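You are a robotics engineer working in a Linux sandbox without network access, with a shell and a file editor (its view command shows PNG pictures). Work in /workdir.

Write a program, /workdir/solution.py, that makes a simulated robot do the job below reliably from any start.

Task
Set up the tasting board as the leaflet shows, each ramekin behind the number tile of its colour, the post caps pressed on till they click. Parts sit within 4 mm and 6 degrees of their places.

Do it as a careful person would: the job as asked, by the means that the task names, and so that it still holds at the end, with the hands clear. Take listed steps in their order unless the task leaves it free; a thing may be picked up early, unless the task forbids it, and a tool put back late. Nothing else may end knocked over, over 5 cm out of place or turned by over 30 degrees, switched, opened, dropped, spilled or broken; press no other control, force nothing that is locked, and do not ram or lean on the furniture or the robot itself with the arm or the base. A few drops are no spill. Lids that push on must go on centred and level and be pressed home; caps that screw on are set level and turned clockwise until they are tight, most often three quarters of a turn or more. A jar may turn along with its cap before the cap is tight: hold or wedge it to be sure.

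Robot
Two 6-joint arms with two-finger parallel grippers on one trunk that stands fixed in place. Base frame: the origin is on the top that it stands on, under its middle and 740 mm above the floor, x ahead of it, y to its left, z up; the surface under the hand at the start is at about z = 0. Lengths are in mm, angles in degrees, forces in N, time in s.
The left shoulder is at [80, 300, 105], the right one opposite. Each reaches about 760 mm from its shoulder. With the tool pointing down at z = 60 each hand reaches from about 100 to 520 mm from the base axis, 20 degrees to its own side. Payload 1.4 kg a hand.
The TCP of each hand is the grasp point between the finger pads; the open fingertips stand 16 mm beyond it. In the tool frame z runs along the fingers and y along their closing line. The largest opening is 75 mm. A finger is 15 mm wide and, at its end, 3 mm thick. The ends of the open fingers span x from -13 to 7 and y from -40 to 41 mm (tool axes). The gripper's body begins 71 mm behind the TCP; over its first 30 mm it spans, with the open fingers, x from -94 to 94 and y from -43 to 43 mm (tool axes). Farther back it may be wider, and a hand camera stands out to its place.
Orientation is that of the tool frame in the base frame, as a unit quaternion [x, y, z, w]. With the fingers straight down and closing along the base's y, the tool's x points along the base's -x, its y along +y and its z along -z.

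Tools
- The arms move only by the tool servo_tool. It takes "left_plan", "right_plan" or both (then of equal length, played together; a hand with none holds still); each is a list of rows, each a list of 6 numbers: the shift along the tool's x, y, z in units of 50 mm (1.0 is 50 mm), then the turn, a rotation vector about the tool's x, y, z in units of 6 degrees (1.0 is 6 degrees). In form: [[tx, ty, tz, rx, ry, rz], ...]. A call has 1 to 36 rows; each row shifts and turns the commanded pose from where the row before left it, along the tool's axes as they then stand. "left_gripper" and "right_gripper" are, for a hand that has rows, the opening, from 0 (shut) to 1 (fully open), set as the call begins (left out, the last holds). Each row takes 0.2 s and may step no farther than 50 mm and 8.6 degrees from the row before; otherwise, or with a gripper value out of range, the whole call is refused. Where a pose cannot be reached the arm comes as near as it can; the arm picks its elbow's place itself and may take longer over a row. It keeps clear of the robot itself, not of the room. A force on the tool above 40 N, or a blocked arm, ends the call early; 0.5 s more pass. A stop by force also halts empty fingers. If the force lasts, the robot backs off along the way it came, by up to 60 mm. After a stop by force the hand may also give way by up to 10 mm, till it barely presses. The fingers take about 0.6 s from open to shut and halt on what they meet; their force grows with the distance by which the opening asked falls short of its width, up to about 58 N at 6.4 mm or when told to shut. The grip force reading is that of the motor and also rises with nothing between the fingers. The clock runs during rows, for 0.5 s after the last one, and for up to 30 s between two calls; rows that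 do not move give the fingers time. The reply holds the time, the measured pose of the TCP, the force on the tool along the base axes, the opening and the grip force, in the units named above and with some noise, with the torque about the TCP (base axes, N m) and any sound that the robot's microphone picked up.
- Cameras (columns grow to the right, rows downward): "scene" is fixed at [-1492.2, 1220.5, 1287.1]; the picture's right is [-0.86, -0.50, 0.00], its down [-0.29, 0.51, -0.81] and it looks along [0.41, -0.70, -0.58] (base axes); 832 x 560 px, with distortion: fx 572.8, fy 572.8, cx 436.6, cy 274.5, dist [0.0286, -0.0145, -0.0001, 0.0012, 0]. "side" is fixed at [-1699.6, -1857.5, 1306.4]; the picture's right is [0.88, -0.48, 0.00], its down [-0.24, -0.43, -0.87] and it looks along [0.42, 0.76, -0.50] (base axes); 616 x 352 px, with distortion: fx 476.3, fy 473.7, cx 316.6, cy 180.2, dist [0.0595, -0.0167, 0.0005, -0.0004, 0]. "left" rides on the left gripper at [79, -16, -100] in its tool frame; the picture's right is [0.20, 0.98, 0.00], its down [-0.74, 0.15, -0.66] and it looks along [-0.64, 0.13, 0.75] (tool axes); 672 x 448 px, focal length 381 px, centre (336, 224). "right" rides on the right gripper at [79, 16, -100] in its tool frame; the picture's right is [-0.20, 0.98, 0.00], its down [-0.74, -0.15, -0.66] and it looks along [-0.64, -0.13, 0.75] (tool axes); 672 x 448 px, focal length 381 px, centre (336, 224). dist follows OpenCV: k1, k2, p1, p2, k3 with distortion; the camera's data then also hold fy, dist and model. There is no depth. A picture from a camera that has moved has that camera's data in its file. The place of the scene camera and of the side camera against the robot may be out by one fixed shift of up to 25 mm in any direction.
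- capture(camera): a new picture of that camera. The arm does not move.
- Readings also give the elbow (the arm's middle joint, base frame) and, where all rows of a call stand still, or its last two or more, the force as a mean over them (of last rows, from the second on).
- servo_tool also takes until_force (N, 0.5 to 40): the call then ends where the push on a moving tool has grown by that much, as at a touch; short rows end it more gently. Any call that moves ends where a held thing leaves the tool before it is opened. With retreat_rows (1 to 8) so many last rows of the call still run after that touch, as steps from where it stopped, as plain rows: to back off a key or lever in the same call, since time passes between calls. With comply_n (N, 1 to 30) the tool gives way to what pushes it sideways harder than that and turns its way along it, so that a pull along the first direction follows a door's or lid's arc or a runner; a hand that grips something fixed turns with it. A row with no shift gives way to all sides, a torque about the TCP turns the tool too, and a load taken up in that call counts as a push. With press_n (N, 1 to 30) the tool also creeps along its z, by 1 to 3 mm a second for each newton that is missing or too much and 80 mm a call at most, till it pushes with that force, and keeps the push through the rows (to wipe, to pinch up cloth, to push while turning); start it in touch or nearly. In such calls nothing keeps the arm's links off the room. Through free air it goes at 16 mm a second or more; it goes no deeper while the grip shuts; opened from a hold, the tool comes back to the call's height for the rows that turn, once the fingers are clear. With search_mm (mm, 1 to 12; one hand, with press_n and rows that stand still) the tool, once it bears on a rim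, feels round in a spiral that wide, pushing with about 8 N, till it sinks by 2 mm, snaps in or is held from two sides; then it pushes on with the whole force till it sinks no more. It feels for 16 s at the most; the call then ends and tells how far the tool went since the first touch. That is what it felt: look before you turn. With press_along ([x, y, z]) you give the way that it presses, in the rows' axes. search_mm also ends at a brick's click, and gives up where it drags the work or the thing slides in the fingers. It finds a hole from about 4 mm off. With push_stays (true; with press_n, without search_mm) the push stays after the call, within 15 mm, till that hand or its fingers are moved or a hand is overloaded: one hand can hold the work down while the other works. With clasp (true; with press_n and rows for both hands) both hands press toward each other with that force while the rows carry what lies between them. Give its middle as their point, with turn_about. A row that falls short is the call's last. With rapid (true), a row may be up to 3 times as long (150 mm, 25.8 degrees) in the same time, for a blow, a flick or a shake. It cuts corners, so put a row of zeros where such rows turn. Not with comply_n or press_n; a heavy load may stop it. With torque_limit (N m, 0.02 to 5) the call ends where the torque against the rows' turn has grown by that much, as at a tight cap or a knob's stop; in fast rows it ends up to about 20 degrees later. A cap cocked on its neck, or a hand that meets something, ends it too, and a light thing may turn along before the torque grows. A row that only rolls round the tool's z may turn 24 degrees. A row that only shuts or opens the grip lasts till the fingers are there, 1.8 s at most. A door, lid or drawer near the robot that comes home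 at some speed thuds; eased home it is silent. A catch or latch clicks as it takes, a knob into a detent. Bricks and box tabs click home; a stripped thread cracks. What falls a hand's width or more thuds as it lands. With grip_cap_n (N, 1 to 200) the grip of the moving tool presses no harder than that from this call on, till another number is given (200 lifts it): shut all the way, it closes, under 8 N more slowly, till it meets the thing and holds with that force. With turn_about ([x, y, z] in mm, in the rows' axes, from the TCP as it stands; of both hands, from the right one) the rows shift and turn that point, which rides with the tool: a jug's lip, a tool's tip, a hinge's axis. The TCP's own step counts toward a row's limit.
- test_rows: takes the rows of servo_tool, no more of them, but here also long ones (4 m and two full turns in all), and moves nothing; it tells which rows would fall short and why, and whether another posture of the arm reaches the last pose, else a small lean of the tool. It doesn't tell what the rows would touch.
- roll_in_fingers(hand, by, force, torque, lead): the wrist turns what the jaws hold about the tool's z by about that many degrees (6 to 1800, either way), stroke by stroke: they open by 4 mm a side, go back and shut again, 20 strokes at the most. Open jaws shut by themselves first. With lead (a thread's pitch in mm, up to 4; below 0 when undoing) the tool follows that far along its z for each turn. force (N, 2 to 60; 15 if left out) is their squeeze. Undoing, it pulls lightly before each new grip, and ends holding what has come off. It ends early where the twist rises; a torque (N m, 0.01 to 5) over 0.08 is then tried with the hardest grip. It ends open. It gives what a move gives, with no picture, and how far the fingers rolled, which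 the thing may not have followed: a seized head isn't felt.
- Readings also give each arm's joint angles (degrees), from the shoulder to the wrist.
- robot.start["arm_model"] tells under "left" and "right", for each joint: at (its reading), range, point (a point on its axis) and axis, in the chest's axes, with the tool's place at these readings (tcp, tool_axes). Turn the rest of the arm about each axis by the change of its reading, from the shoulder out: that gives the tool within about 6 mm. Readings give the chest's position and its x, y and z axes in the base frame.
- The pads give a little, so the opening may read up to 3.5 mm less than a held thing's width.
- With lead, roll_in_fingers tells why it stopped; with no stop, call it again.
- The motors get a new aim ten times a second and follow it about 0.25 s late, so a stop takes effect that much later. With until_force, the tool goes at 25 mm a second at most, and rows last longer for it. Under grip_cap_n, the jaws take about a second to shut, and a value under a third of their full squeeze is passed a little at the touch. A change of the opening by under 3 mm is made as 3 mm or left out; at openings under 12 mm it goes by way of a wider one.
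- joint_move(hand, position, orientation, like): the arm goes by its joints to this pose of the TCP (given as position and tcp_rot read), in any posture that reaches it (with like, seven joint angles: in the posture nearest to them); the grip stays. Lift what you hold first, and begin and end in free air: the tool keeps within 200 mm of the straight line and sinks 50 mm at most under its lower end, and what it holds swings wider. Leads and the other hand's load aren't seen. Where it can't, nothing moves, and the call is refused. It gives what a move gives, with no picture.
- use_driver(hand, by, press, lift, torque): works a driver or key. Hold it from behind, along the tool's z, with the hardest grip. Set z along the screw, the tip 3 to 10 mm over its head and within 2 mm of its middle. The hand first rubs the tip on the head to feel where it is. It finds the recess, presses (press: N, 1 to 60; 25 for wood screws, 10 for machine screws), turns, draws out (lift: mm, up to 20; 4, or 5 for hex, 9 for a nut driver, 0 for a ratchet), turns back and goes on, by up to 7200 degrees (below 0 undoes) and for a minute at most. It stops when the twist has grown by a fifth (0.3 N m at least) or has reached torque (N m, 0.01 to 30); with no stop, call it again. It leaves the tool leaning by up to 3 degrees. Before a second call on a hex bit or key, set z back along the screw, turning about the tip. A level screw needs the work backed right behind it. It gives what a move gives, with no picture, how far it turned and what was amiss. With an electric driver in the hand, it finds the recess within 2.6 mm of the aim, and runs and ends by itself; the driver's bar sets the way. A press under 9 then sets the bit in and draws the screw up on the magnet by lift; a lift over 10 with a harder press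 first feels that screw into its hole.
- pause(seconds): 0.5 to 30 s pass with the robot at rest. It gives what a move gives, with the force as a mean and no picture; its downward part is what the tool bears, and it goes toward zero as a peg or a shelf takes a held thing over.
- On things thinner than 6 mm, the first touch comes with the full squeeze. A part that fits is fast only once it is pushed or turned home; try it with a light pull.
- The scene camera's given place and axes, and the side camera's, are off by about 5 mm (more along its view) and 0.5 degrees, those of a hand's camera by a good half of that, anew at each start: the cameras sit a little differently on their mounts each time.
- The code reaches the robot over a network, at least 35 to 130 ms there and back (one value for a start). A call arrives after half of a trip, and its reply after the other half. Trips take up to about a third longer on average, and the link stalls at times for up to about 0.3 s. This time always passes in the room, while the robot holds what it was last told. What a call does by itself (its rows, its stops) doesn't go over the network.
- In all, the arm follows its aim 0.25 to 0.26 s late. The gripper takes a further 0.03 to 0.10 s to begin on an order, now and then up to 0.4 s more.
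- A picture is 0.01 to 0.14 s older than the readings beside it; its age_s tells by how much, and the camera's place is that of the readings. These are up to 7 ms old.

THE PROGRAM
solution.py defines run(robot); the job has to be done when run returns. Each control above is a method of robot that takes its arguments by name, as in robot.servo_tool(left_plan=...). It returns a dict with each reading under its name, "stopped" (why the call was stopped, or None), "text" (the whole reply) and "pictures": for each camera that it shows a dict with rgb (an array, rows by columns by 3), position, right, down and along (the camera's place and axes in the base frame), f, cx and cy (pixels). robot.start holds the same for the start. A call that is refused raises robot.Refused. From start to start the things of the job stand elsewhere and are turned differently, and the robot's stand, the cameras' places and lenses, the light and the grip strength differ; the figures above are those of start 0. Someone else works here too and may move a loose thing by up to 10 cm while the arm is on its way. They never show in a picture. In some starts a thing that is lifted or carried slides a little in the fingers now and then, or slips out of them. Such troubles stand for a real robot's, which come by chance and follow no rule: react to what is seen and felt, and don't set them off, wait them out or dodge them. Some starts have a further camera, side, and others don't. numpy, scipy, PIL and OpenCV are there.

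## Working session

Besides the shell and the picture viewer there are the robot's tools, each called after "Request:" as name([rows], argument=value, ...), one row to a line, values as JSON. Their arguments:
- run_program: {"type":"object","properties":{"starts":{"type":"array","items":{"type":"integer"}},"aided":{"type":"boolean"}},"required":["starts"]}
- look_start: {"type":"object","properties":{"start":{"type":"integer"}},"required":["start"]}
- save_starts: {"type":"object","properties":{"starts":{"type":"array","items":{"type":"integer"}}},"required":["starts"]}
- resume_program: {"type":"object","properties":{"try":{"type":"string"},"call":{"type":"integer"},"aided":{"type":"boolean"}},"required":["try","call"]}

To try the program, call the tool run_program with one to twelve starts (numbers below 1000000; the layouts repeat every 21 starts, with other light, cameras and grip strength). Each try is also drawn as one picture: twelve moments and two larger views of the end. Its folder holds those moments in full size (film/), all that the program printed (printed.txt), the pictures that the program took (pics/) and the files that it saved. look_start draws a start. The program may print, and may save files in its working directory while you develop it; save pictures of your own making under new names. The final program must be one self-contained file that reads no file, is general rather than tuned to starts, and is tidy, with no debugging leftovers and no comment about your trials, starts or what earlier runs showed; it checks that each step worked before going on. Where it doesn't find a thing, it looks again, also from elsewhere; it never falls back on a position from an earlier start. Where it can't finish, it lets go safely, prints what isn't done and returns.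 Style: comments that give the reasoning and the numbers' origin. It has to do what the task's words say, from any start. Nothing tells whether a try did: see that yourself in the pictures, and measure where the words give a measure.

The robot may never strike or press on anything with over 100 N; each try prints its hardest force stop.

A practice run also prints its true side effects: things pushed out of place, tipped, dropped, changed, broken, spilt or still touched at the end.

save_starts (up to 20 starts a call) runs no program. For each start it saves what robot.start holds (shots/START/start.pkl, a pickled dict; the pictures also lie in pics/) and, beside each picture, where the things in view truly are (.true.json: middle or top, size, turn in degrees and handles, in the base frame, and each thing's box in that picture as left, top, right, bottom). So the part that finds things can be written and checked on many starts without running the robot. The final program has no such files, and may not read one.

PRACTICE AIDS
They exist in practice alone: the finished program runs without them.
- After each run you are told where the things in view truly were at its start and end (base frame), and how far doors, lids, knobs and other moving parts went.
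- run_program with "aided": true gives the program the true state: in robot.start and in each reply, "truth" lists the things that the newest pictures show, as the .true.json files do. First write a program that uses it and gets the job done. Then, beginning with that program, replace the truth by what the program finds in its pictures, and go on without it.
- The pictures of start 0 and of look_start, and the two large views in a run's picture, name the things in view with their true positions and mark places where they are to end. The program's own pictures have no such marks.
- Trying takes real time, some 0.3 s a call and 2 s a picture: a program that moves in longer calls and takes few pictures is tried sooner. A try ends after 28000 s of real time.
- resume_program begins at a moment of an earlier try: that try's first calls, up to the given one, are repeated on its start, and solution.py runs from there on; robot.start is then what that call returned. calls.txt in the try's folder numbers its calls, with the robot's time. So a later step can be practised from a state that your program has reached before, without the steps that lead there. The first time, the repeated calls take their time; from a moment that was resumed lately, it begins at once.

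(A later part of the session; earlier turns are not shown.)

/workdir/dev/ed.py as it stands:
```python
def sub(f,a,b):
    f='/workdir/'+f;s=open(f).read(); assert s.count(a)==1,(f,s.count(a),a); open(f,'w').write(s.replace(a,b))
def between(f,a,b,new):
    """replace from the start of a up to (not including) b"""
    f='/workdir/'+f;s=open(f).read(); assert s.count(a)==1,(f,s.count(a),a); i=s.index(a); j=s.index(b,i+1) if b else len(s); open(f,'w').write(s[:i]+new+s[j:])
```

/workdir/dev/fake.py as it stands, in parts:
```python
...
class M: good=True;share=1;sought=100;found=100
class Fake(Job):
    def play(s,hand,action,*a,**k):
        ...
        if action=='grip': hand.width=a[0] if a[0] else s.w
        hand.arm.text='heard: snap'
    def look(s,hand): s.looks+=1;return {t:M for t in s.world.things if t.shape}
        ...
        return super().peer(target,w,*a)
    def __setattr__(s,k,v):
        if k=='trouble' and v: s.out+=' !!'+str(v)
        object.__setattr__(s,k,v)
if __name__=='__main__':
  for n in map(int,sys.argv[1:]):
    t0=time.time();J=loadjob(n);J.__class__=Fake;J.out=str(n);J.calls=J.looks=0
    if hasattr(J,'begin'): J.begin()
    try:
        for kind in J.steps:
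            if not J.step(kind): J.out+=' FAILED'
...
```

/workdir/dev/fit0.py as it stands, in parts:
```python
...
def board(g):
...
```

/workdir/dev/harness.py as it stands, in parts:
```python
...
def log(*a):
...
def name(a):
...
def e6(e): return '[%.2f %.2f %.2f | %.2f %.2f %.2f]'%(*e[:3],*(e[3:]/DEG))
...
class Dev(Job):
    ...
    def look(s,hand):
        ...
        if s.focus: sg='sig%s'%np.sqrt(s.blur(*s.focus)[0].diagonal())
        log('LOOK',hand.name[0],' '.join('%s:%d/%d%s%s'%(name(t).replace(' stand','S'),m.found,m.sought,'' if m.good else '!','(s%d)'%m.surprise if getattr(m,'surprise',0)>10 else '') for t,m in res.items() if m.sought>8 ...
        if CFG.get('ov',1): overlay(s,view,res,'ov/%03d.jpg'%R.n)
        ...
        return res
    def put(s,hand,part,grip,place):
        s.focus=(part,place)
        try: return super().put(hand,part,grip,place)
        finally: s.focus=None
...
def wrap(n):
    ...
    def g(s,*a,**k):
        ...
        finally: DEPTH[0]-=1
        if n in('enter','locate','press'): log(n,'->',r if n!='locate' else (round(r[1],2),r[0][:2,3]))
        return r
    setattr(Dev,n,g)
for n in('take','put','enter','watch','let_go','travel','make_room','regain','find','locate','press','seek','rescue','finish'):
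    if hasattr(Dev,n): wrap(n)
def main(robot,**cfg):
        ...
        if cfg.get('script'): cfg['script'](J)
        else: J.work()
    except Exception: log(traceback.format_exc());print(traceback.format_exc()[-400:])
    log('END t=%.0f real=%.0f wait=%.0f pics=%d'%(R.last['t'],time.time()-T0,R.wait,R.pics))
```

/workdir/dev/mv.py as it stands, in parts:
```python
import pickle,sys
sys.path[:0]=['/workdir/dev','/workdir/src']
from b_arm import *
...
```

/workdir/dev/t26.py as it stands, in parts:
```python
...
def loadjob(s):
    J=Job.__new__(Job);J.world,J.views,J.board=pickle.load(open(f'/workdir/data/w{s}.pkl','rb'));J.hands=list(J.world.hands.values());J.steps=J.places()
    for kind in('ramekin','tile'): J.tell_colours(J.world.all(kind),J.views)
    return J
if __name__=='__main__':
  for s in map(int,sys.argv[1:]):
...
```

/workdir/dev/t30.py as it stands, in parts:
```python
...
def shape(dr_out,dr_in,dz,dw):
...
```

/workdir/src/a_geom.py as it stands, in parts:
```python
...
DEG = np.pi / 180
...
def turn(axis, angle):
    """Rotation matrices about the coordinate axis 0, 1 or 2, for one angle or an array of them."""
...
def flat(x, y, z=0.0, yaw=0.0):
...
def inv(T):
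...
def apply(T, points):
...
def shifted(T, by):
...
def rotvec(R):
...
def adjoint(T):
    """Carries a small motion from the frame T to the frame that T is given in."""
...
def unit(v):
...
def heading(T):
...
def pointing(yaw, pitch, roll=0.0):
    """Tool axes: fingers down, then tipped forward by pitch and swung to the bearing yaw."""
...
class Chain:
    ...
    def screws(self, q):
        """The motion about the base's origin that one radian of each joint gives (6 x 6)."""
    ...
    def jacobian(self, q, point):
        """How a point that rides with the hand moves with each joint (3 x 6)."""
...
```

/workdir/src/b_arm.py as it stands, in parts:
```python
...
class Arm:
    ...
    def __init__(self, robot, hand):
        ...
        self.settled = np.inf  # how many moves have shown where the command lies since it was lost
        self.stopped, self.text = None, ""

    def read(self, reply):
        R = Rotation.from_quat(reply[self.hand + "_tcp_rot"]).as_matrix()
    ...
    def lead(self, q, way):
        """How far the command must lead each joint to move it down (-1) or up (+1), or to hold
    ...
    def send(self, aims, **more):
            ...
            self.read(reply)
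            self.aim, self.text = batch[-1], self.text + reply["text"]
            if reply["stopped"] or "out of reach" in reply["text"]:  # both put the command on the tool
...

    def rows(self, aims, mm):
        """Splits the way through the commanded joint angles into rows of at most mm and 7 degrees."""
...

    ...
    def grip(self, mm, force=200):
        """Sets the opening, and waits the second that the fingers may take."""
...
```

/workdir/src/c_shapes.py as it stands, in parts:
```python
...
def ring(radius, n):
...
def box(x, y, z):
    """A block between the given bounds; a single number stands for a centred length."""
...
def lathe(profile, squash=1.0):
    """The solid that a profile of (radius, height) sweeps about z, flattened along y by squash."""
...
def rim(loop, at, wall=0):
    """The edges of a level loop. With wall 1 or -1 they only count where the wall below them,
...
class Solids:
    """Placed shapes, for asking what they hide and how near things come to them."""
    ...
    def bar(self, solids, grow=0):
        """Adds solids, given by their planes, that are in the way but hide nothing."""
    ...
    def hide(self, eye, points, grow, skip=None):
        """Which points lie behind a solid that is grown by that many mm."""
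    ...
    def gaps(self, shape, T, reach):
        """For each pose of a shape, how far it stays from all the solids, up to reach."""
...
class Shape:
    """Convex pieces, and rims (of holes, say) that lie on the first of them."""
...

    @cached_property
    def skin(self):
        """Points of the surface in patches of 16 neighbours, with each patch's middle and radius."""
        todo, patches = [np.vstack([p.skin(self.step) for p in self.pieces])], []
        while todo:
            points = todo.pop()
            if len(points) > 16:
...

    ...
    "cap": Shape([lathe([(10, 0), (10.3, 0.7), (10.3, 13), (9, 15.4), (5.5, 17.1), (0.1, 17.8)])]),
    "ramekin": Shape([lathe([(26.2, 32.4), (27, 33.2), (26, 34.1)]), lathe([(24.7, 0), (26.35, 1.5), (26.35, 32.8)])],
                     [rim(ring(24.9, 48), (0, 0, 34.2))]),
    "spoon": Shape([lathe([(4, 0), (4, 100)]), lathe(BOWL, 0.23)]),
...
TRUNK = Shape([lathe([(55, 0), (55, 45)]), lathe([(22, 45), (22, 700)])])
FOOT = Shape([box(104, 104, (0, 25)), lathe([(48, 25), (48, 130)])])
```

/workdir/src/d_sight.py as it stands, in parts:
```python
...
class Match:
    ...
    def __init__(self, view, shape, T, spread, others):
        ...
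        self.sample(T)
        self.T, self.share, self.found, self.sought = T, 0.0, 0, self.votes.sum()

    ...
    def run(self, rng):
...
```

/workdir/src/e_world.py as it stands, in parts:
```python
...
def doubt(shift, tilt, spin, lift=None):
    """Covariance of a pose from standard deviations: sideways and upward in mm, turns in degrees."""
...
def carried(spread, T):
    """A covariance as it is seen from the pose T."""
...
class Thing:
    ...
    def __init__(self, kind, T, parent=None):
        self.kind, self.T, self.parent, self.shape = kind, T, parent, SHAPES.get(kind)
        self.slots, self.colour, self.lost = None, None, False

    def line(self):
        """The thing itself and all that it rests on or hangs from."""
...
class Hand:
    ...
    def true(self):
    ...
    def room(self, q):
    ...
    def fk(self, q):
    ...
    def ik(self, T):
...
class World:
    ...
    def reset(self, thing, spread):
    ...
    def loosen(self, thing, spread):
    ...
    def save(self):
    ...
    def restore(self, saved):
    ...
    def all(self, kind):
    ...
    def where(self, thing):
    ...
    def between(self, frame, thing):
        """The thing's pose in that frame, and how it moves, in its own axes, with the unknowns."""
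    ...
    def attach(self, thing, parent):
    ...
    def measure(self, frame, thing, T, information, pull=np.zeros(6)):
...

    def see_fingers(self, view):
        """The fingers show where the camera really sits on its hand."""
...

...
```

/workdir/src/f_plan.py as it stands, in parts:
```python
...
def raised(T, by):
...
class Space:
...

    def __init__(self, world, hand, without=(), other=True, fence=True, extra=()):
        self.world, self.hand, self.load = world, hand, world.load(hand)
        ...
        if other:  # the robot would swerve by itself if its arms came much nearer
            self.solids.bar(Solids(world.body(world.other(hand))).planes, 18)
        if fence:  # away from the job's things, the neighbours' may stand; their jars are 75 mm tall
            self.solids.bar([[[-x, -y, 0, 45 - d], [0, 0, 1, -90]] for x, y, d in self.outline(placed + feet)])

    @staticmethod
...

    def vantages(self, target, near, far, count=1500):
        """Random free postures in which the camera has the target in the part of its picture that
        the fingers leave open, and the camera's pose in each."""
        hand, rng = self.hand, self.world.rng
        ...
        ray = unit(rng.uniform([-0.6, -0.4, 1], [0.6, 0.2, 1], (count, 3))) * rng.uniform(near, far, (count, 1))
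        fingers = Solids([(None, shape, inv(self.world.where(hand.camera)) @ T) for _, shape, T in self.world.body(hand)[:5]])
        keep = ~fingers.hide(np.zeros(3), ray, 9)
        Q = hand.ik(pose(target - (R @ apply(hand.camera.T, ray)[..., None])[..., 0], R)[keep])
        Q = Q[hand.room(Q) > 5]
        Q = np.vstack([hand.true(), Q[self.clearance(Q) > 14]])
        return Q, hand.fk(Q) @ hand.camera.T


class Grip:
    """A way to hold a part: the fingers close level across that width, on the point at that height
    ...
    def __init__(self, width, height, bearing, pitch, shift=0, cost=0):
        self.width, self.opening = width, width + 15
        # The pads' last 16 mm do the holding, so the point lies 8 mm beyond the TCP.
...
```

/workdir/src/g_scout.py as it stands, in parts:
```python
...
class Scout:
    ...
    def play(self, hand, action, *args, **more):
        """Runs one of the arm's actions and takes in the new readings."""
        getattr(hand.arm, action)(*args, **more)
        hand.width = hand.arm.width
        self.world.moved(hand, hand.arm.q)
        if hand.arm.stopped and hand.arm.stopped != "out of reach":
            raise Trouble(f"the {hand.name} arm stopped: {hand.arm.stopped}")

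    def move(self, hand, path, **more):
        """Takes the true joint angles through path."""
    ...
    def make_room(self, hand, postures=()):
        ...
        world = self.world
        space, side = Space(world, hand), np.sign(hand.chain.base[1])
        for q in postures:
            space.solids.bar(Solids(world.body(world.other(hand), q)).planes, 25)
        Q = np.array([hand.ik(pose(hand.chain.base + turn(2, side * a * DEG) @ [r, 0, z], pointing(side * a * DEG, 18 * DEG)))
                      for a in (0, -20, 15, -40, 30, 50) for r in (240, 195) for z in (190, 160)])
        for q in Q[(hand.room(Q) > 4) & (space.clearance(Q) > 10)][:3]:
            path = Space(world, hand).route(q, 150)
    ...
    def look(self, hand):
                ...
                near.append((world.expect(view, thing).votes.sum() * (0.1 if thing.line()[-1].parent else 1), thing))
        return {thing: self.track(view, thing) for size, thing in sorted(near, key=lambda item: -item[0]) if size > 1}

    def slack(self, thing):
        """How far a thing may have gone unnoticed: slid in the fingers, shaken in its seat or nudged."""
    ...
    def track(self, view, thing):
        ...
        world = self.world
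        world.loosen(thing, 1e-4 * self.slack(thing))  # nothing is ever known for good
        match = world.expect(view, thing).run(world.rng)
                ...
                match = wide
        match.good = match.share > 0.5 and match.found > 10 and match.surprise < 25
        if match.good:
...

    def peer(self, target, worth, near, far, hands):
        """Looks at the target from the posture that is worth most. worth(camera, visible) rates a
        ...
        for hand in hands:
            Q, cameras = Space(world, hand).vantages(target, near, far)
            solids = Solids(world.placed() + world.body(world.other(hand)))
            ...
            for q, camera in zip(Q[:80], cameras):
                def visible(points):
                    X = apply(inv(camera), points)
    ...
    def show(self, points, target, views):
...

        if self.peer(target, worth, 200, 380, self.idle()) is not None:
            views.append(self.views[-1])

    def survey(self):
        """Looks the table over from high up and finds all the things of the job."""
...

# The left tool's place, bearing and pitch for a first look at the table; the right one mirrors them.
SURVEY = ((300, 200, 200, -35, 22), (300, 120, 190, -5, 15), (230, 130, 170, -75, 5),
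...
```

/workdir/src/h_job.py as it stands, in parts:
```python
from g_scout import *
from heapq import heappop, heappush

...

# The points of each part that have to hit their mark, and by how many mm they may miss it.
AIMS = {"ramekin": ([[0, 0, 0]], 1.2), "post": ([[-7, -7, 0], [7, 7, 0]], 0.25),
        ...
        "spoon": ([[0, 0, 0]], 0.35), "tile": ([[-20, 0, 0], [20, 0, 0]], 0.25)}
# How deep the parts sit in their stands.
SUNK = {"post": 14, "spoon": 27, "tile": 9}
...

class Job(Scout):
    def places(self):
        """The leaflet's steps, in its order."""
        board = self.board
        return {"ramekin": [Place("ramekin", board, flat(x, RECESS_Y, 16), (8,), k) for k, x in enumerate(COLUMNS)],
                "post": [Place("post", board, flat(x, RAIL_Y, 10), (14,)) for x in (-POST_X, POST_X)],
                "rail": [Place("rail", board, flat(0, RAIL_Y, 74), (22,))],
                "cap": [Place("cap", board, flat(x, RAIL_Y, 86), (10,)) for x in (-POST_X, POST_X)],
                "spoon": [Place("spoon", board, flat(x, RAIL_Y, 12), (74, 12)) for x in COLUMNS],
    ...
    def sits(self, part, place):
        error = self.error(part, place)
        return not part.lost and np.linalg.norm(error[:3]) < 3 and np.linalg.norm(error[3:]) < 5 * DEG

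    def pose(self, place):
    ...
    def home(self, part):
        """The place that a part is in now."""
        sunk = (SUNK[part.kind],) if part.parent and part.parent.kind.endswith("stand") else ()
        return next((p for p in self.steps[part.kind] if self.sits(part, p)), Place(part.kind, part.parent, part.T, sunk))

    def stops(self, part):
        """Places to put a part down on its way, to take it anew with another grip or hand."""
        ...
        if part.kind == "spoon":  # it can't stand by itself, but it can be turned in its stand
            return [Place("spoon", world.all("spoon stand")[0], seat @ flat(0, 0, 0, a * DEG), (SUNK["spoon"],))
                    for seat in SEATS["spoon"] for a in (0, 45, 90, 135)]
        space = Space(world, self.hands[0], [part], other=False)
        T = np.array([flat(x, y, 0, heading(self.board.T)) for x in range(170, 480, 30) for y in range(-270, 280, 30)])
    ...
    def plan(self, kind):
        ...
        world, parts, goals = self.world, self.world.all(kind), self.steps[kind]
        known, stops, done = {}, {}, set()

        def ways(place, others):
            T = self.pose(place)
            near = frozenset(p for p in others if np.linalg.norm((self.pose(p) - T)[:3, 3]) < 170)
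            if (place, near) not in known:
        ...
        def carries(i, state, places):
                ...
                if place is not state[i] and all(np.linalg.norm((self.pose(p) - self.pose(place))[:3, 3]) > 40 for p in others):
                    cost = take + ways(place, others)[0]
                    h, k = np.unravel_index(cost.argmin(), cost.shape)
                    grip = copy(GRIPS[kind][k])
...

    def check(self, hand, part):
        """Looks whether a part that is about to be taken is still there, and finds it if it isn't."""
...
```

```bash
cd /workdir; ls runs/010_start7/ck; cat > dev/t31.py <<'E'
import harness
from harness import *
import glob
f=[f for f in sorted(glob.glob('/workdir/runs/010_start7/ck/*')) if int(f[-7:-4])>145][0]
J=pickle.load(open(f,'rb'));W=J.world
R=[v.eye.parent for v in J.views if v.hand=='right']
tr=Solids([(None,TRUNK,np.eye(4))])
h=W.hands['right'];ft=Solids([(None,FOOT,pose(h.chain.base))])
def show(q):
    B=W.body(h,q[None]);print(q/DEG,h.fk(q)[:3,3].round(),[round(tr.gaps(s,T,400)[0]) for _,s,T in B],[round(ft.gaps(s,T,400)[0]) for _,s,T in B[:-1]])
for r in R: show(r.q)
q1=R[-1].q;q0=q1-np.array([58.17,-20.45,45.86,-29.39,36.52,47.93])*DEG
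for q in np.linspace(q0,q1,5): show(q)
for x,y,z,yaw,p in SURVEY: show(h.chain.ik(pose([x,-y,z],pointing(-yaw*DEG,p*DEG))))
L=[v.eye.parent for v in J.views if v.hand=='left'][-3];print(L.q/DEG)
o=Solids(W.body(W.hands['left'],L.q));print([round(o.gaps(s,T,400)[0]) for _,s,T in W.body(h,q1[None])])
E
cd dev; python3 t31.py | head -60
```

```text
030.pkl
058.pkl
084.pkl
116.pkl
152.pkl
184.pkl
213.pkl
[ 48.97 -29.76 157.44   6.58  65.17  -6.66] [169. -68.  43.] [122, 115, 110, 114, 102, 143, 136, 150, 169] [129, 138, 113, 111, 35, 35, 61, 65]
[ 58.76 -39.66 150.55  48.67 127.16  49.7 ] [ 196. -207.   57.] [203, 177, 163, 169, 127, 114, 134, 157, 160] [56, 55, 60, 56, 24, 48, 48, 104]
[  0.59 -19.21 104.69  78.06  90.64   1.77] [ 249. -299.  194.] [321, 295, 286, 292, 251, 229, 279, 237, 205] [120, 121, 118, 119, 128, 122, 194, 173]
[ 15.14 -24.32 116.15  70.71  99.77  13.75] [ 238. -268.  159.] [285, 259, 247, 254, 210, 191, 243, 231, 199] [107, 107, 100, 100, 94, 81, 158, 167]
[ 29.68 -29.44 127.62  63.37 108.9   25.73] [ 225. -243.  124.] [252, 226, 213, 219, 174, 158, 204, 221, 191] [89, 104, 83, 80, 55, 37, 119, 160]
[ 44.22 -34.55 139.08  56.02 118.03  37.71] [ 210. -223.   90.] [225, 199, 184, 190, 146, 132, 163, 184, 174] [82, 80, 73, 69, 20, 42, 78, 150]
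[ 58.76 -39.66 150.55  48.67 127.16  49.7 ] [ 196. -207.   57.] [203, 177, 163, 169, 127, 114, 134, 157, 160] [56, 55, 60, 56, 24, 48, 48, 104]
[ 21.5  -10.68  97.14  72.09  84.98 -12.55] [ 291. -200.  203.] [290, 262, 252, 258, 232, 238, 245, 227, 196] [177, 173, 166, 166, 143, 122, 200, 184]
[36.91  4.24 84.4  78.55 97.86 31.02] [ 291. -120.  193.] [243, 226, 217, 221, 186, 165, 224, 201, 183] [172, 172, 208, 205, 147, 156, 205, 190]
[ 48.15  -1.73  95.37  81.89  87.74 -26.76] [ 221. -131.  172.] [189, 169, 184, 178, 173, 208, 174, 168, 175] [131, 131, 159, 160, 137, 123, 177, 193]
[ 15.35 -24.75 112.53  82.22  90.06   0.35] [ 196. -261.  172.] [269, 239, 231, 238, 215, 208, 249, 230, 200] [77, 78, 92, 92, 109, 113, 176, 164]
[-23.14 -14.23 103.48  78.84  91.42   6.71] [ 241. -381.  183.] [383, 367, 360, 363, 292, 271, 342, 199, 189] [132, 132, 127, 127, 126, 120, 186, 182]
[ -2.77 -17.09 101.91  73.2   88.96  -2.57] [ 281. -310.  203.] [345, 319, 308, 314, 274, 254, 295, 232, 202] [147, 147, 139, 139, 138, 121, 200, 176]
[-60.57  45.    54.69  55.49  91.39   1.4 ]
[60, 43, 36, 36, 39, 158, 74, 105, 167]
```

```bash
cd /workdir; cp -r src src_bak1; cat > /tmp/e1.py <<'E'
import sys; sys.path.insert(0,'/workdir/dev')
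from ed import *
f='src/b_arm.py'
sub(f,'''        self.stopped, self.text = None, ""

    def read''','''        self.stopped, self.clicked = None, False

    def read''')
sub(f,'''        self.stopped, self.text = None, ""
        for batch''','''        self.stopped = None
        for batch''')
between(f,'''            self.aim, self.text = batch[-1]''','''    def rows''','''            self.aim = batch[-1]
            self.clicked |= any(sound in reply["text"].partition("heard:")[2] for sound in ("click", "snap"))
            if reply["stopped"] or "out of reach" in reply["text"]:
                # A stop puts the command on the tool; a row that falls short shifts all the later ones.
                self.aim = self.q + (0 if reply["stopped"] else self.lead(self.q, 0))
                self.settled, self.stopped = 0, reply["stopped"] or "out of reach"
                break

''')
sub('src/c_shapes.py','FOOT = Shape([box(104, 104, (0, 25)), lathe([(48, 25), (48, 130)])])','FOOT = Shape([box(104, 104, (0, 25)), lathe([(65, 25), (65, 150)])])  # with the room that the robot keeps round it')

f='src/e_world.py'
sub(f,'''        self.slots, self.colour, self.lost = None, None, False
''','''        self.slots, self.colour, self.lost = None, None, False
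        self.seat, self.misses = None, 0  # its final place once it is there; looks in a row that missed it
''')
sub(f,'''    def see_fingers(self, view):''','''    def shake(self, view):
        """Allows that the arm was bent by half a degree more at each joint when it took the view."""
        slots = np.append(view.eye.parent.slots[18:], self.hands[view.hand].slots[18:])
        self.P[np.ix_(slots, slots)] += np.tile(np.eye(6), (2, 2)) * (0.5 * DEG) ** 2

    def see_fingers(self, view):''')

f='src/f_plan.py'
sub(f,'fence=True, extra=()):','fence=True, extra=(), postures=()):')
sub(f,'''            self.solids.bar(Solids(world.body(world.other(hand))).planes, 18)
''','''            self.solids.bar(Solids(world.body(world.other(hand))).planes, 18)
        for q in postures:  # where the other arm is about to go
            self.solids.bar(Solids(world.body(world.other(hand), q)).planes, 22)
''')
sub(f,'''        fingers = Solids([(None, shape, inv(self.world.where(hand.camera)) @ T) for _, shape, T in self.world.body(hand)[:5]])
        keep = ~fingers.hide(np.zeros(3), ray, 9)
''','''        keep = ~self.fingers().hide(np.zeros(3), ray, 9)
''')
sub(f,'''    def vantages(self''','''    def fingers(self):
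        """The hand's fingers in the frame of its camera."""
        back = inv(self.world.where(self.hand.camera))
        return Solids([(None, shape, back @ T) for _, shape, T in self.world.body(self.hand)[:4]])

    def vantages(self''')

f='src/g_scout.py'
sub(f,'''        getattr(hand.arm, action)(*args, **more)
        hand.width = hand.arm.width
        self.world.moved(hand, hand.arm.q)
''','''        try:
            getattr(hand.arm, action)(*args, **more)
        except self.robot.Refused as refusal:
            hand.arm.stopped = str(refusal)
        hand.width = hand.arm.width
        self.world.moved(hand, hand.arm.q)
''')
sub(f,'''        space, side = Space(world, hand), np.sign(hand.chain.base[1])
        for q in postures:
            space.solids.bar(Solids(world.body(world.other(hand), q)).planes, 25)
''','''        space, side = Space(world, hand, postures=postures), np.sign(hand.chain.base[1])
''')
sub(f,'(space.clearance(Q) > 10)][:3]','(space.clearance(Q) > 13)][:3]')
between(f,'''        return {thing: self.track(view, thing) for size''','''    def slack''','''        near = [thing for size, thing in sorted(near, key=lambda item: -item[0]) if size > 1]
        for thing in near:  # nothing is known for good, least of all what has play in its seat
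            world.reset(thing, PLAY[thing.kind]) if thing.seat else world.loosen(thing, 1e-4 * self.slack(thing))
        before, tries = world.save(), []
        for shaken in (False, True):  # if things aren't where they should be, it may be the camera that isn't
            if shaken:
                world.restore(before)
                world.shake(view)
            matches = {thing: self.track(view, thing) for thing in near}
            odd = sum(m.sought > 30 and (m.strayed or not m.good) for m in matches.values())
            tries.append((sum(m.found for m in matches.values()) - 15 * odd - 20 * shaken, matches, world.save()))
            if not odd:
                break
        _, matches, after = max(tries, key=lambda item: item[0])
        world.restore(after)
        for thing, match in matches.items():
            if match.sought > 20:
                thing.misses = 0 if match.good else thing.misses + (match.share < 0.45)
        return matches

''')
between(f,'''        world.loosen(thing, 1e-4 * self.slack(thing))  # nothing''','''        match.good =''','''        match, strayed = world.expect(view, thing).run(world.rng), False
        if match.sought > 12 and (match.share < 0.7 or match.surprise > 12):
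            wide = world.expect(view, thing, self.slack(thing)).run(world.rng)
            better = wide.found > match.found + 0.12 * wide.sought + 3 or match.surprise > 20
            if better and wide.share > 0.62 and wide.surprise < 20 and wide.found > 25:
                world.loosen(thing, self.slack(thing))
                match, strayed = wide, True
        match.strayed = strayed
''')
sub(f,'def peer(self, target, worth, near, far, hands):','def peer(self, target, worth, near, far, hands, floor=0, postures=()):')
between(f,'''            Q, cameras = Space(world, hand).vantages''','''                def visible''','''            space = Space(world, hand, postures=postures)
            Q = space.vantages(target, near, far, floor)[:80]
            solids, own = Solids(world.placed() + world.body(world.other(hand))), space.fingers()
            for q, camera in zip(Q, hand.fk(Q) @ hand.camera.T):
''')
sub(f,'''        if self.peer(target, worth, 200, 380, self.idle()) is not None:''','''        # What hasn't been found yet may stand anywhere, so the hand stays above the tallest thing.
        if self.peer(target, worth, 200, 400, self.idle(), 160) is not None:''')
sub(f,'''    def survey(self):''','''    def inspect(self, thing, looks=2):
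        """Looks at a thing from near by, and from another side if that leaves doubt. Returns the
        largest share of its outline that was seen."""
        world, best, eyes = self.world, 0, []
        points = apply(world.where(thing), thing.shape.surface)
        points = points[world.rng.permutation(len(points))[:40]]
        middle = points.mean(0)

        def worth(camera, visible):
            ray = camera[:3, 3] - middle
            fresh = min([1] + [np.linalg.norm(unit(ray) - unit(eye - middle)) for eye in eyes])
            return fresh * visible(points).mean() / max(200, np.linalg.norm(ray))

        while len(eyes) < looks and best < 0.6:
            match = (self.peer(middle, worth, 150, 330, self.idle()) or {}).get(thing)
            best = max(best, match.found / max(match.sought, 20) if match else 0)
            eyes.append(world.where(self.views[-1].eye)[:3, 3])
        return best

    def survey(self):''')
sub(f,'''# The left tool's place, bearing''','''# How far a part may have wobbled in its seat on the board since it was last seen.
PLAY = {"ramekin": doubt(0.3, 0.1, 0, 0.05), "post": doubt(0.1, 0.5, 0.5, 0.05), "rail": doubt(0.7, 0.05, 0.2, 0.05),
        "cap": doubt(0.7, 0.3, 0, 0.05), "spoon": doubt(0.2, 0.7, 1, 0.05), "tile": doubt(0.2, 1, 0.3, 0.05)}
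# The left tool's place, bearing''')
f='src/f_plan.py'
sub(f,'def vantages(self, target, near, far, count=1500):','def vantages(self, target, near, far, floor, count=1500):')
sub(f,'''        the fingers leave open, and the camera's pose in each."""''','''        the fingers leave open. The tool is no lower than the floor; the present posture comes first."""''')
between(f,'''        Q = Q[hand.room(Q) > 5]
        Q = np.vstack''','''class Grip''','''        Q = Q[(hand.room(Q) > 5) & (hand.fk(Q)[:, 2, 3] > floor)]
        return np.vstack([hand.true(), Q[self.clearance(Q) > 14]])


''')
f='src/c_shapes.py'
sub(f,'''    @cached_property
    def skin(self):''','''    @cached_property
    def surface(self):
        return np.vstack([p.skin(self.step) for p in self.pieces])

    @cached_property
    def skin(self):''')
sub(f,'todo, patches = [np.vstack([p.skin(self.step) for p in self.pieces])], []','todo, patches = [self.surface], []')
sub(f,'''Shape([lathe([(26.2, 32.4), (27, 33.2), (26, 34.1)]), lathe([(24.7, 0), (26.35, 1.5), (26.35, 32.8)])],
                     [rim(ring(24.9, 48), (0, 0, 34.2))])''','''Shape([lathe([(26.3, 32.4), (27.15, 33.2), (26.1, 34.1)]), lathe([(24.8, 0), (26.45, 1.5), (26.45, 32.8)])],
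                     [rim(ring(24.95, 48), (0, 0, 34.2))])''')
sub('src/d_sight.py','self.T, self.share, self.found, self.sought = T, 0.0, 0, self.votes.sum()','self.T, self.share, self.found, self.sought, self.surprise = T, 0.0, 0, self.votes.sum(), 0.0')
E
python3 /tmp/e1.py
```

```text
(no output)
```

```bash
cd /workdir; cat > /tmp/e2.py <<'E'
import sys; sys.path.insert(0,'/workdir/dev')
from ed import *
f='src/h_job.py'
sub(f,'from heapq import heappop, heappush','from collections import Counter\nfrom heapq import heappop, heappush')
between(f,'# The points of each part that have','# How deep the parts','''# The points of each part that have to hit their mark, by how many mm they may miss it, and by how
# many degrees the part may lean.
AIMS = {"ramekin": ([[0, 0, 0]], 0.7, 1.0), "post": ([[-7, -7, 0], [7, 7, 0]], 0.3, 1.0),
        "rail": ([[-POST_X, 0, 0], [POST_X, 0, 0]], 0.6, 0.4), "cap": ([[0, 0, 0]], 0.5, 1.0),
        "spoon": ([[0, 0, 0]], 0.45, 0.5), "tile": ([[-20, 0, 0], [20, 0, 0]], 0.35, 1.0)}
''')
sub(f,'''class Job(Scout):
''','''class Job(Scout):
    def __init__(self, robot):
        super().__init__(robot)
        self.steps, self.tried, self.trouble = {}, Counter(), None
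        # Of the carry that is under way: where from, where to, and the place that the part is in.
        self.origin = self.target = self.inside = None

''')
sub(f,'''        return not part.lost and np.linalg.norm(error[:3]) < 3 and np.linalg.norm(error[3:]) < 5 * DEG
''','''        return not part.lost and np.linalg.norm(error[:3]) < 3.5 and np.linalg.norm(error[3:]) < 6 * DEG

    def height(self, part, place):
        """How far the part still stands above its place, at its higher end."""
        keys = AIMS[part.kind][0]
        return (apply(self.world.where(part), keys) - apply(self.goal(part, place), keys))[:, 2].max()
''')
between(f,'''        sunk = (SUNK[part.kind],) if''','''    def stops''','''        if part.seat:
            return part.seat
        if part.parent and part.parent.kind.endswith("stand"):
            return Place(part.kind, part.parent, part.T, (SUNK[part.kind],))
        over = [p for p in self.steps[part.kind] if np.linalg.norm(self.error(part, p) * [1, 1, 0, 20, 20, 0]) < 10]
        return Place(part.kind, part.parent, part.T, over[0].gates if over else ())

''')
sub(f,'''                    cost = take + ways(place, others)[0]
''','''                    cost = take + ways(place, others)[0] + worn[i]
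''')
sub(f,'''        known, stops, done = {}, {}, set()
''','''        known, stops, done = {}, {}, set()
        # A grip that has been tried on a part before counts against itself, and a little against its hand.
        worn = np.array([[[self.tried[part, hand, grip.name] for grip in GRIPS[kind]] for hand in self.hands] for part in parts])
        worn = 0.5 * worn + 0.3 * worn.sum(2, keepdims=True) ** 2
''')
between(f,'    def check(self, hand, part):',None,'''    def regain(self, thing):
        """Finds a thing again that isn't seen where it should be: first the stand or board that
        holds it, within a hand's width and a bit, and then the thing itself."""
        root = thing.line()[-1]
        if root.kind not in RESTS:
            if self.inspect(root) < 0.6:
                region = root.T[:2, 3] + [[-130, -130], [130, 130]]
                try:
                    self.find(root, self.views[-2:], region, heading(root.T) + np.radians([-60, 60]))
                finally:
                    root.lost, root.misses = False, 0
            if root is thing or self.inspect(thing) > 0.45:
                thing.misses = 0
                return
        self.seek(thing, self.views[-1:])

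    def seek(self, part, views):
        """Finds a part that has fallen or been moved: in a hole near by, or lying or standing on
        the table or on the board. Each search that fails makes the next one wider."""
        world = self.world
        world.attach(part, None)
        part.lost, part.seat, part.misses = True, None, 0
        middle, reach = apply(part.T, part.shape.centre)[:2], 130 + 110 * self.tried[part]
        self.tried[part] += 1
        for place in self.steps[part.kind] + self.berths(part):
            if np.linalg.norm(self.error(part, place)[:2]) < 15 and self.vacant(place):
                before = world.save()
                part.T, part.parent, part.lost = inv(world.where(place.parent)) @ self.goal(part, place), place.parent, False
                world.reset(part, doubt(1.5, 3, 3, 2))
                self.inspect(part)
                heights = [0, place.gates[-1] / 2, place.gates[-1]]
                found, sought = world.choose(part, [raised(inv(place.parent.T) @ self.goal(part, place), z) for z in heights],
                                             doubt(2, 4, 10, 1.5), self.views[-1:])
                if found > max(20, 0.68 * sought):
                    break
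                world.restore(before)
                part.parent, part.lost = None, True
        else:
            rests = [raised(rest, z) for rest in RESTS[part.kind] for z in (0, BOARD_TOP)]
            self.find(part, views, middle + [[-reach, -reach], [reach, reach]], [-np.pi, np.pi], rests)
        self.tried[part] = 0

    def take(self, hand, part, grip):
        world = self.world
        tool = lambda: world.where(part) @ grip.tool
        away = lambda: backed(tool(), apply(world.where(part), part.shape.corners)[:, 2].max())
        self.tried[part, hand, grip.name] += 1
        self.origin = self.home(part)
        self.travel(hand, hand.ik(away()), 150, [hand.ik(tool())], grip.opening)
        part.misses = 0
        self.look(hand)
        if not part.misses:
            self.steer(hand, away, 4, 2)
            self.slide(hand, raised(tool(), 5), mm=16)
            self.look(hand)
        if part.misses:
            part.misses = 2
            self.slide(hand, away(), mm=16)
            raise Trouble(f"the {part.kind} isn't where it was")
        self.steer(hand, tool, 1.2, 1.2)
        self.play(hand, "grip", 0, 60)
        if not -5 < hand.width - grip.width < 3:
            part.misses = 2
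            self.let_go(hand, part, grip.opening)
            raise Trouble(f"the fingers missed the {part.kind}")
        # The pads draw the part to their middle and square it up; a spoon's bowl may stay askew.
        world.attach(part, hand)
        askew = (5 if part.kind == "spoon" else 0.5) * DEG
        world.loosen(part, carried(np.diag(np.square([0.3, 2, 0.3, 0.04, 0.01, 0.04])), part.T))
        to_tool = adjoint(inv(grip.tool))
        world.measure(hand, part, inv(grip.tool), to_tool.T @ np.diag([0, 0.3 ** -2, 0, askew ** -2, 0, askew ** -2]) @ to_tool)
        part.seat, part.grip, self.inside = None, grip, self.origin
        self.draw_out(hand, part)

    def draw_out(self, hand, part):
        """Lifts the held part straight out of the place that it is in."""
        place, self.inside = self.inside, None
        self.slide(hand, raised(self.world.where(hand), max(3, place.rise - self.height(part, place))), mm=8, free=False)
        self.play(hand, "ease")
        if place.parent:
            self.world.loosen(place.parent, 0.1 * self.slack(place.parent))

    def let_go(self, hand, part, opening):
        """Opens the fingers without a push left in the arm, and backs them off the part."""
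        self.play(hand, "ease")
        self.play(hand, "grip", opening)
        top = apply(self.world.where(part), part.shape.corners)[:, 2].max()
        self.slide(hand, backed(self.world.where(hand), top), mm=16)

    def blur(self, part, place):
        """The covariance, in the base's axes, of the least sure of the points that are to hit
        their mark, and that point in the part's frame."""
        H, R = self.world.between(place.parent, part)[1], self.world.where(part)[:3, :3]
        moves = [(R @ adjoint(pose(np.negative(key)))[:3] @ H, key) for key in AIMS[part.kind][0]]
        return max(((M @ self.world.P @ M.T, key) for M, key in moves), key=lambda item: item[0].trace())

    def watch(self, hand, part, place, gate):
        """Has the other hand look at the part's foot and its mark from where that tells most."""
        spread, key = self.blur(part, place)
        foot = part.shape.surface[part.shape.surface[:, 2] > 1]
        foot = foot[np.argsort(np.linalg.norm(foot - key, axis=1))[:24]]
        goal = self.goal(part, place)
        mark = apply(raised(goal, gate), key)
        points = np.vstack([apply(self.world.where(part), foot), apply(raised(goal, gate + 0.5), foot[::2] * [1, 1, 0])])

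        def worth(camera, visible):
            ray = mark - camera[:3, 3]
            across = (np.eye(3) - np.outer(unit(ray), unit(ray))) / (0.0007 ** 2 * ray @ ray)  # a quarter pixel
            left = np.linalg.inv(np.linalg.inv(spread + 0.04 * np.eye(3)) + across)
            return visible(points).mean() ** 2 / np.sqrt(left.diagonal() @ [1, 1, 0.3])

        return self.peer(mark, worth, 150, 330, [self.world.other(hand)], postures=self.last_postures(hand, part, goal))

    @staticmethod
    def last_postures(hand, part, goal):
        """The arm's postures with the part at that goal, and after backing off it."""
        tool = goal @ inv(part.T)
        return hand.ik(np.array([tool, backed(tool, apply(goal, part.shape.corners)[:, 2].max())]))

    def sway(self, part, place, gate):
        """How far the pegs or the rail's hole that make a gate stand off their nominal place, for
        each of the part's key points: the posts lean a little in their sockets."""
        world, goal, out = self.world, self.goal(part, place), []
        guides = [t for t in world.all("rail" if part.kind == "spoon" else "post") if t.seat and place.T[2, 3] + gate > 80]
        for mark in apply(raised(goal, gate), AIMS[part.kind][0]):
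            guide = min(guides, key=lambda t: np.linalg.norm(world.where(t)[:3, 3] - mark), default=None)
            out.append(apply(world.where(guide) @ inv(self.goal(guide, guide.seat)), mark) - mark if guide else 0 * mark)
        return (np.array(out) @ goal[:3, :3]).clip(-2.5, 2.5) * [1, 1, 0]

    def landing(self, hand, part, place, height, joints, bias=0):
        """The posture, changed in those joints alone, that puts the part at that height over its
        place, and by how much its key points then miss their marks."""
        q, keys = hand.true(), np.array(AIMS[part.kind][0], float)
        goal = raised(self.goal(part, place), height)
        marks = apply(goal, keys + bias)
        for _ in range(3):
            T = hand.fk(q) @ part.T
            points = apply(T, keys)
            J = np.array([hand.chain.jacobian(q, p) for p in points])
            A, b = [J[:, 2].mean(0)], [(marks - points)[:, 2].mean()]
            if len(joints) > 1:  # a degree of tilt counts as much as a tenth of a millimetre
                A += [*J[:, :2].reshape(-1, 6), *(6 * hand.chain.screws(q)[3:])]
                b += [*(marks - points)[:, :2].ravel(), *(6 * rotvec(goal[:3, :3] @ T[:3, :3].T))]
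            q[joints] += np.linalg.lstsq(np.array(A)[:, joints], b, rcond=None)[0]
        return q, (marks - points)[:, :2]

    def peck(self, hand, part, place, gate, bias):
        """Aims the part with the wrist, whose joints move smoothly, and lowers it through a gate
        with the shoulder alone, as each further joint would add its own jerk. The arm is so soft
        that a miss only rests the part on the rim, with about 4 N. Tells if it went in."""
        for _ in range(4):
            if np.abs(self.landing(hand, part, place, gate, [1], bias)[1]).max() < AIMS[part.kind][1]:
                break
            q = self.landing(hand, part, place, gate, [1, 3, 4, 5], bias)[0]
            q[1] = hand.true()[1]
            self.move(hand, [q])
        depth = 12 if part.kind == "rail" else 8
        self.move(hand, [self.landing(hand, part, place, gate - depth, [1])[0]], mm=2.5, free=False)
        return self.height(part, place) < gate - 3.5

    def thread(self, hand, part, place, gate):
        """Gets the held part through a gate. After misses the aim is scattered, as widely as the
        pictures leave open and in a widening spiral, and every few tries it is taken anew."""
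        world, (keys, fine, lean) = self.world, AIMS[part.kind]
        lift = 6 if part.kind == "rail" else 4.5

        def poised():
            q = hand.ik(raised(self.goal(part, place), gate) @ inv(part.T))
            q[1] += lift / hand.chain.jacobian(q, self.pose(place)[:3, 3])[2, 1]
            return hand.fk(q)

        for attempt in range(18):
            if attempt % 3 == 0:
                self.steer(hand, poised, 2.5, 1.5 * lean)
                self.jolted(hand, part, place)
                self.look(hand)
                if part.kind != "ramekin" or attempt:
                    self.watch(hand, part, place, gate)
                if place.parent.misses > 1:
                    raise Trouble(f"the {place.parent.kind} isn't where it was")
            self.steer(hand, poised, 3.5, 1.5 * lean)
            H = world.between(place.parent, part)[1]
            x = world.rng.multivariate_normal(np.zeros(6), H @ world.P @ H.T, check_valid="ignore") * (attempt > 1)
            spiral = turn(2, 2.4 * attempt)[0] * 0.09 * attempt
            if self.peck(hand, part, place, gate, self.sway(part, place, gate) + spiral + (x[:3] + np.cross(x[3:], keys)) * [1, 1, 0]):
                return
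            self.move(hand, [self.landing(hand, part, place, gate + lift, [1])[0]], mm=5)
        raise Trouble(f"the {part.kind} doesn't go in")

    def jolted(self, hand, part, place):
        """After a touch, the arm may have bent unseen, and the part and its place may have shifted."""
        self.world.P[hand.slots[18:], hand.slots[18:]] += (0.1 * DEG) ** 2
        self.world.loosen(part, 0.03 * self.slack(part))
        if place.parent:
            self.world.loosen(place.parent, 0.003 * self.slack(place.parent))

    def stance(self, hand, part, place):
        """How awkward it is to put the part there as it is held, and its pose there."""
        part.grip.tool = inv(part.T)
        costs, tools = stances(Space(self.world, hand, other=False, fence=False), part, self.pose(place), place.rise, [part.grip])
        return costs[0], tools[0] @ part.T

    def put(self, hand, part, place):
        world = self.world
        self.tried[part, place] += 1
        cost, like = self.stance(hand, part, place)
        if np.isinf(cost):
            raise Trouble(f"the {part.kind} can't be put there as it is held")
        over = lambda height: raised(self.goal(part, place, like), height) @ inv(part.T)
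        self.travel(hand, hand.ik(over(place.rise)), 0, self.last_postures(hand, part, like))
        world.loosen(part, 0.1 * self.slack(part))
        self.look(hand)
        if place.parent and place.parent.misses:
            place.parent.misses = 2
            raise Trouble(f"the {place.parent.kind} isn't where it was")
        self.inside, hand.arm.clicked = place, False
        for gate in place.gates:
            self.thread(hand, part, place, gate)
        self.slide(hand, over(-1), mm=4, free=False)
        self.play(hand, "push", apply(world.where(part), part.shape.centre), 4)
        final = place in self.steps[part.kind]
        if part.kind == "cap" and final:
            self.press(hand, part, place)
        elif self.height(part, place) > 1.5:
            self.play(hand, "push", apply(world.where(part), part.shape.centre), 9)
        self.play(hand, "ease")
        self.jolted(hand, part, place)
        self.look(hand)
        if place.gates and self.height(part, place) > 3:
            raise Trouble(f"the {part.kind} doesn't go all the way down")
        world.attach(part, place.parent)
        self.inside = None
        if final:
            part.T, part.seat = inv(self.board.T) @ self.goal(part, place), place
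        else:
            world.loosen(part, self.slack(part))
        self.let_go(hand, part, part.grip.opening)
        self.look(hand)

    def press(self, hand, part, place):
        """Leans ever harder on a cap till it clicks. If it doesn't, the fingertips may have come
        down on the rail, so they take it anew higher up."""
        if self.height(part, place) > 5:
            raise Trouble("the cap isn't on its peg")
        for attempt in range(2):
            if attempt and not hand.arm.clicked:
                self.world.attach(part, self.board)
                self.play(hand, "grip", part.grip.opening)
                self.slide(hand, raised(self.world.where(hand), 4))
                self.play(hand, "grip", 0, 60)
                self.world.attach(part, hand)
            for newtons in (9, 14, 19, 24, 28, 32):
                if not hand.arm.clicked:
                    self.play(hand, "push", self.world.where(part)[:3, 3], newtons)
            self.play(hand, "ease")

    def unload(self, hand, part):
        """Gets a part out of the hand after a mishap: to where it was going if that is worth
        another try, else back to where it came from, else to any safe place."""
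        if self.inside:
            self.draw_out(hand, part)
        self.refresh()
        for place in [self.target, self.origin] + self.stops(part):
            if self.tried[part, place] < 3 and self.vacant(place) and np.isfinite(self.stance(hand, part, place)[0]):
                return self.put(hand, part, place)
        self.set_down(hand, part)

    def set_down(self, hand, part):
        """The last resort: lowers a part onto a free spot of the table however it is held."""
        world, space = self.world, Space(self.world, hand, other=False)
        tool = raised(world.where(hand), 25 - apply(world.where(part), part.shape.corners)[:, 2].min())
        spots = world.rng.uniform([180, -330, 0], [420, 330, 0], (300, 3)) - hand.chain.base
        swing = np.arctan2(spots[:, 1], spots[:, 0]) - hand.true()[0]
        Q = hand.ik(pose(hand.chain.base + spots + [0, 0, tool[2, 3]], turn(2, swing) @ tool[:3, :3]))
        Q = Q[hand.room(Q) > 8]
        self.travel(hand, Q[space.clearance(Q, reach=40).argmax()])
        self.slide(hand, raised(world.where(hand), -26), mm=4, free=False)
        world.attach(part, None)
        part.lost = True
        self.let_go(hand, part, part.grip.opening)

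    def refresh(self):
        """Finds whatever has fallen, or has been missed in two looks running."""
        for thing in self.world.things:
            if thing.lost:
                self.seek(thing, [])
            elif thing.misses > 1 and not thing.seat and not thing.line()[-1].parent:
                self.regain(thing)

    def recover(self):
        """Brings the job back to where the hands are empty and all things are accounted for."""
        for hand in self.hands:
            part = self.world.load(hand)
            if part and hand.width < 2:
                self.world.attach(part, None)
                part.lost, self.inside = True, None
                self.slide(hand, raised(self.world.where(hand), 15))
            elif part:
                self.unload(hand, part)
        self.refresh()

    def step(self, kind):
        """Carries parts till all of the kind are in place, and tells if they are."""
        mishaps = 0
        for _ in range(40):
            try:
                self.recover()
                carry = self.plan(kind)
                if carry is None:
                    return True
                hand, part, grip, self.target = carry
                self.tried[part, self.target] = 0
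                self.take(hand, part, grip)
                self.put(hand, part, self.target)
            except (Trouble, ValueError) as trouble:  # a pose beyond the arm's length gives a ValueError
                self.trouble, mishaps = trouble, mishaps + 1
                if mishaps > 10:
                    break
        return False

    def review(self):
        """Looks once more at every part on the board, and tells if all are as they should be."""
        parts = [thing for thing in self.world.things if thing.seat]
        for part in parts:
            part.misses = 1
        for part in parts:
            if part.misses and self.inspect(part, 3) < 0.35:
                self.seek(part, self.views[-3:])
            if part.seat and not self.sits(part, part.seat):
                self.inspect(part)
                part.seat = part.seat if self.sits(part, part.seat) else None
        return all(part.seat for part in parts)

    def work(self):
        self.survey()
        self.steps = self.places()
        for _ in range(3):
            if not all(self.step(kind) for kind in self.steps) or self.review():
                break

    def finish(self):
        """Leaves the hands empty and clear of everything, and tells what isn't done."""
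        for hand in sorted(self.hands, key=lambda hand: not self.world.load(hand)):
            for _ in range(3):
                try:
                    if self.world.load(hand):
                        if self.inside:
                            self.draw_out(hand, self.world.load(hand))
                        self.set_down(hand, self.world.load(hand))
                    self.make_room(hand)
                    break
                except (Trouble, ValueError) as trouble:
                    self.trouble = trouble
        left = {kind: len(places) - sum(bool(t.seat) for t in self.world.all(kind)) for kind, places in self.steps.items()}
        if left and not any(left.values()):
            print("The tasting board is set up.")
        else:
            print("Not in place:", ", ".join(f"{kind} x {n}" for kind, n in left.items() if n) or "any part", f"({self.trouble}).")


def run(robot):
    job = Job(robot)
    try:
        job.work()
    except (Trouble, ValueError) as trouble:
        job.trouble = trouble
    job.finish()
''')
sub(f,'''    def stops(self, part):''','''    def vacant(self, place):
        return all(t.lost or isinstance(t.parent, Hand) or np.linalg.norm((self.world.where(t) - self.pose(place))[:2, 3]) > 20
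                   for t in self.world.all(place.kind))

    def berths(self, part, spins=(0,)):
        """The places in the stand that such parts come in."""
        return [Place(part.kind, stand, seat @ flat(0, 0, 0, a * DEG), (SUNK[part.kind],))
                for stand in self.world.all(part.kind + " stand") for seat in SEATS[part.kind] for a in spins]

    def stops(self, part):''')
between(f,'''            return [Place("spoon", world.all("spoon stand")[0]''','''        space = Space(world, self.hands[0]''','''            return self.berths(part, (0, 45, 90, 135))
''')
sub('src/f_plan.py','self.width, self.opening = width, width + 15','self.width, self.opening, self.name = width, width + 15, (width, height, bearing, pitch, shift)')

f='dev/harness.py'
sub(f,'''    def put(s,hand,part,grip,place):
        s.focus=(part,place)
        try: return super().put(hand,part,grip,place)''','''    def __setattr__(s,k,v):
        if k=='trouble' and v is not None:
            log('MISHAP',v)
            if not isinstance(v,Trouble): log(''.join(traceback.format_exception(v)))
            v=str(v)
        object.__setattr__(s,k,v)
    def put(s,hand,part,place):
        s.focus=(part,place)
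        try: return super().put(hand,part,place)''')
sub(f,"if n in('enter','locate','press')","if n in('peck','locate','inspect','review')")
sub(f,"('take','put','enter','watch','let_go','travel','make_room','regain','find','locate','press','seek','rescue','finish')","('take','put','peck','watch','let_go','travel','make_room','regain','find','locate','press','seek','unload','set_down','inspect','review','finish')")
sub(f,"        else: J.work()\n","""        else:
            try: J.work()
            except (Trouble,ValueError) as e: J.trouble=e
            J.finish()
            for t in J.world.things:
                if t.seat: log('FINAL',name(t),e6(J.error(t,t.seat)))
""")
sub(f,"'(s%d)'%m.surprise if getattr(m,'surprise',0)>10 else '')","'~'*m.strayed+('(s%d)'%m.surprise if m.surprise>15 else ''))")
f='dev/fake.py'
sub(f,"hand.arm.text='heard: snap'","hand.arm.clicked=True")
sub(f,"    if hasattr(J,'begin'): J.begin()\n","")
sub('dev/t26.py',"J.steps=J.places()\n","""J.steps=J.places()
    J.tried=Counter();J.trouble=J.origin=J.target=J.inside=None
    for t in J.world.things: t.seat=None;t.misses=0;t.shape=SHAPES.get(t.kind)
""")
E
python3 /tmp/e2.py; cd dev; time OMP_NUM_THREADS=1 python3 fake.py 7 3
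```

```text
7 Lra11 Lra12 Lra11 Lra17 Rpo12 EXC TypeError("Fake.peer() got an unexpected keyword argument 'postures'") calls 71 28 2s
3 Lra11 Lra17 Lra18 Lra48 Lpo30 EXC TypeError("Fake.peer() got an unexpected keyword argument 'postures'") calls 70 28 1sTraceback (most recent call last):
  File "/workdir/dev/fake.py", line 30, in <module>
    if not J.step(kind): J.out+=' FAILED'
           ~~~~~~^^^^^^
  File "/workdir/src/h_job.py", line 471, in step
    self.put(hand, part, self.target)
    ~~~~~~~~^^^^^^^^^^^^^^^^^^^^^^^^^
  File "/workdir/src/h_job.py", line 375, in put
    self.thread(hand, part, place, gate)
    ~~~~~~~~~~~^^^^^^^^^^^^^^^^^^^^^^^^^
  File "/workdir/src/h_job.py", line 335, in thread
    self.watch(hand, part, place, gate)
    ~~~~~~~~~~^^^^^^^^^^^^^^^^^^^^^^^^^
  File "/workdir/dev/fake.py", line 17, in watch
    s.val=0;r=super().watch(*a);s.out+='(%s)'%('--' if r is None else '%.1f'%s.val);return r
              ~~~~~~~~~~~~~^^^^
  File "/workdir/src/h_job.py", line 269, in watch
    return self.peer(mark, worth, 150, 330, [self.world.other(hand)], postures=self.last_postures(hand, part, goal))
           ~~~~~~~~~^^^^^^^^^^^^^^^^^^^^^^^^^^^^^^^^^^^^^^^^^^^^^^^^^^^^^^^^^^^^^^^^^^^^^^^^^^^^^^^^^^^^^^^^^^^^^^^^
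TypeError: Fake.peer() got an unexpected keyword argument 'postures'
Traceback (most recent call last):
  File "/workdir/dev/fake.py", line 30, in <module>
    if not J.step(kind): J.out+=' FAILED'
           ~~~~~~^^^^^^
  File "/workdir/src/h_job.py", line 471, in step
    self.put(hand, part, self.target)
    ~~~~~~~~^^^^^^^^^^^^^^^^^^^^^^^^^
  File "/workdir/src/h_job.py", line 375, in put
    self.thread(hand, part, place, gate)
    ~~~~~~~~~~~^^^^^^^^^^^^^^^^^^^^^^^^^
  File "/workdir/src/h_job.py", line 335, in thread
    self.watch(hand, part, place, gate)
    ~~~~~~~~~~^^^^^^^^^^^^^^^^^^^^^^^^^
  File "/workdir/dev/fake.py", line 17, in watch
    s.val=0;r=super().watch(*a);s.out+='(%s)'%('--' if r is None else '%.1f'%s.val);return r
              ~~~~~~~~~~~~~^^^^
  File "/workdir/src/h_job.py", line 269, in watch
    return self.peer(mark, worth, 150, 330, [self.world.other(hand)], postures=self.last_postures(hand, part, goal))
           ~~~~~~~~~^^^^^^^^^^^^^^^^^^^^^^^^^^^^^^^^^^^^^^^^^^^^^^^^^^^^^^^^^^^^^^^^^^^^^^^^^^^^^^^^^^^^^^^^^^^^^^^^
TypeError: Fake.peer() got an unexpected keyword argument 'postures'

real	0m3.936s
user	0m3.760s
sys	0m0.131s
```

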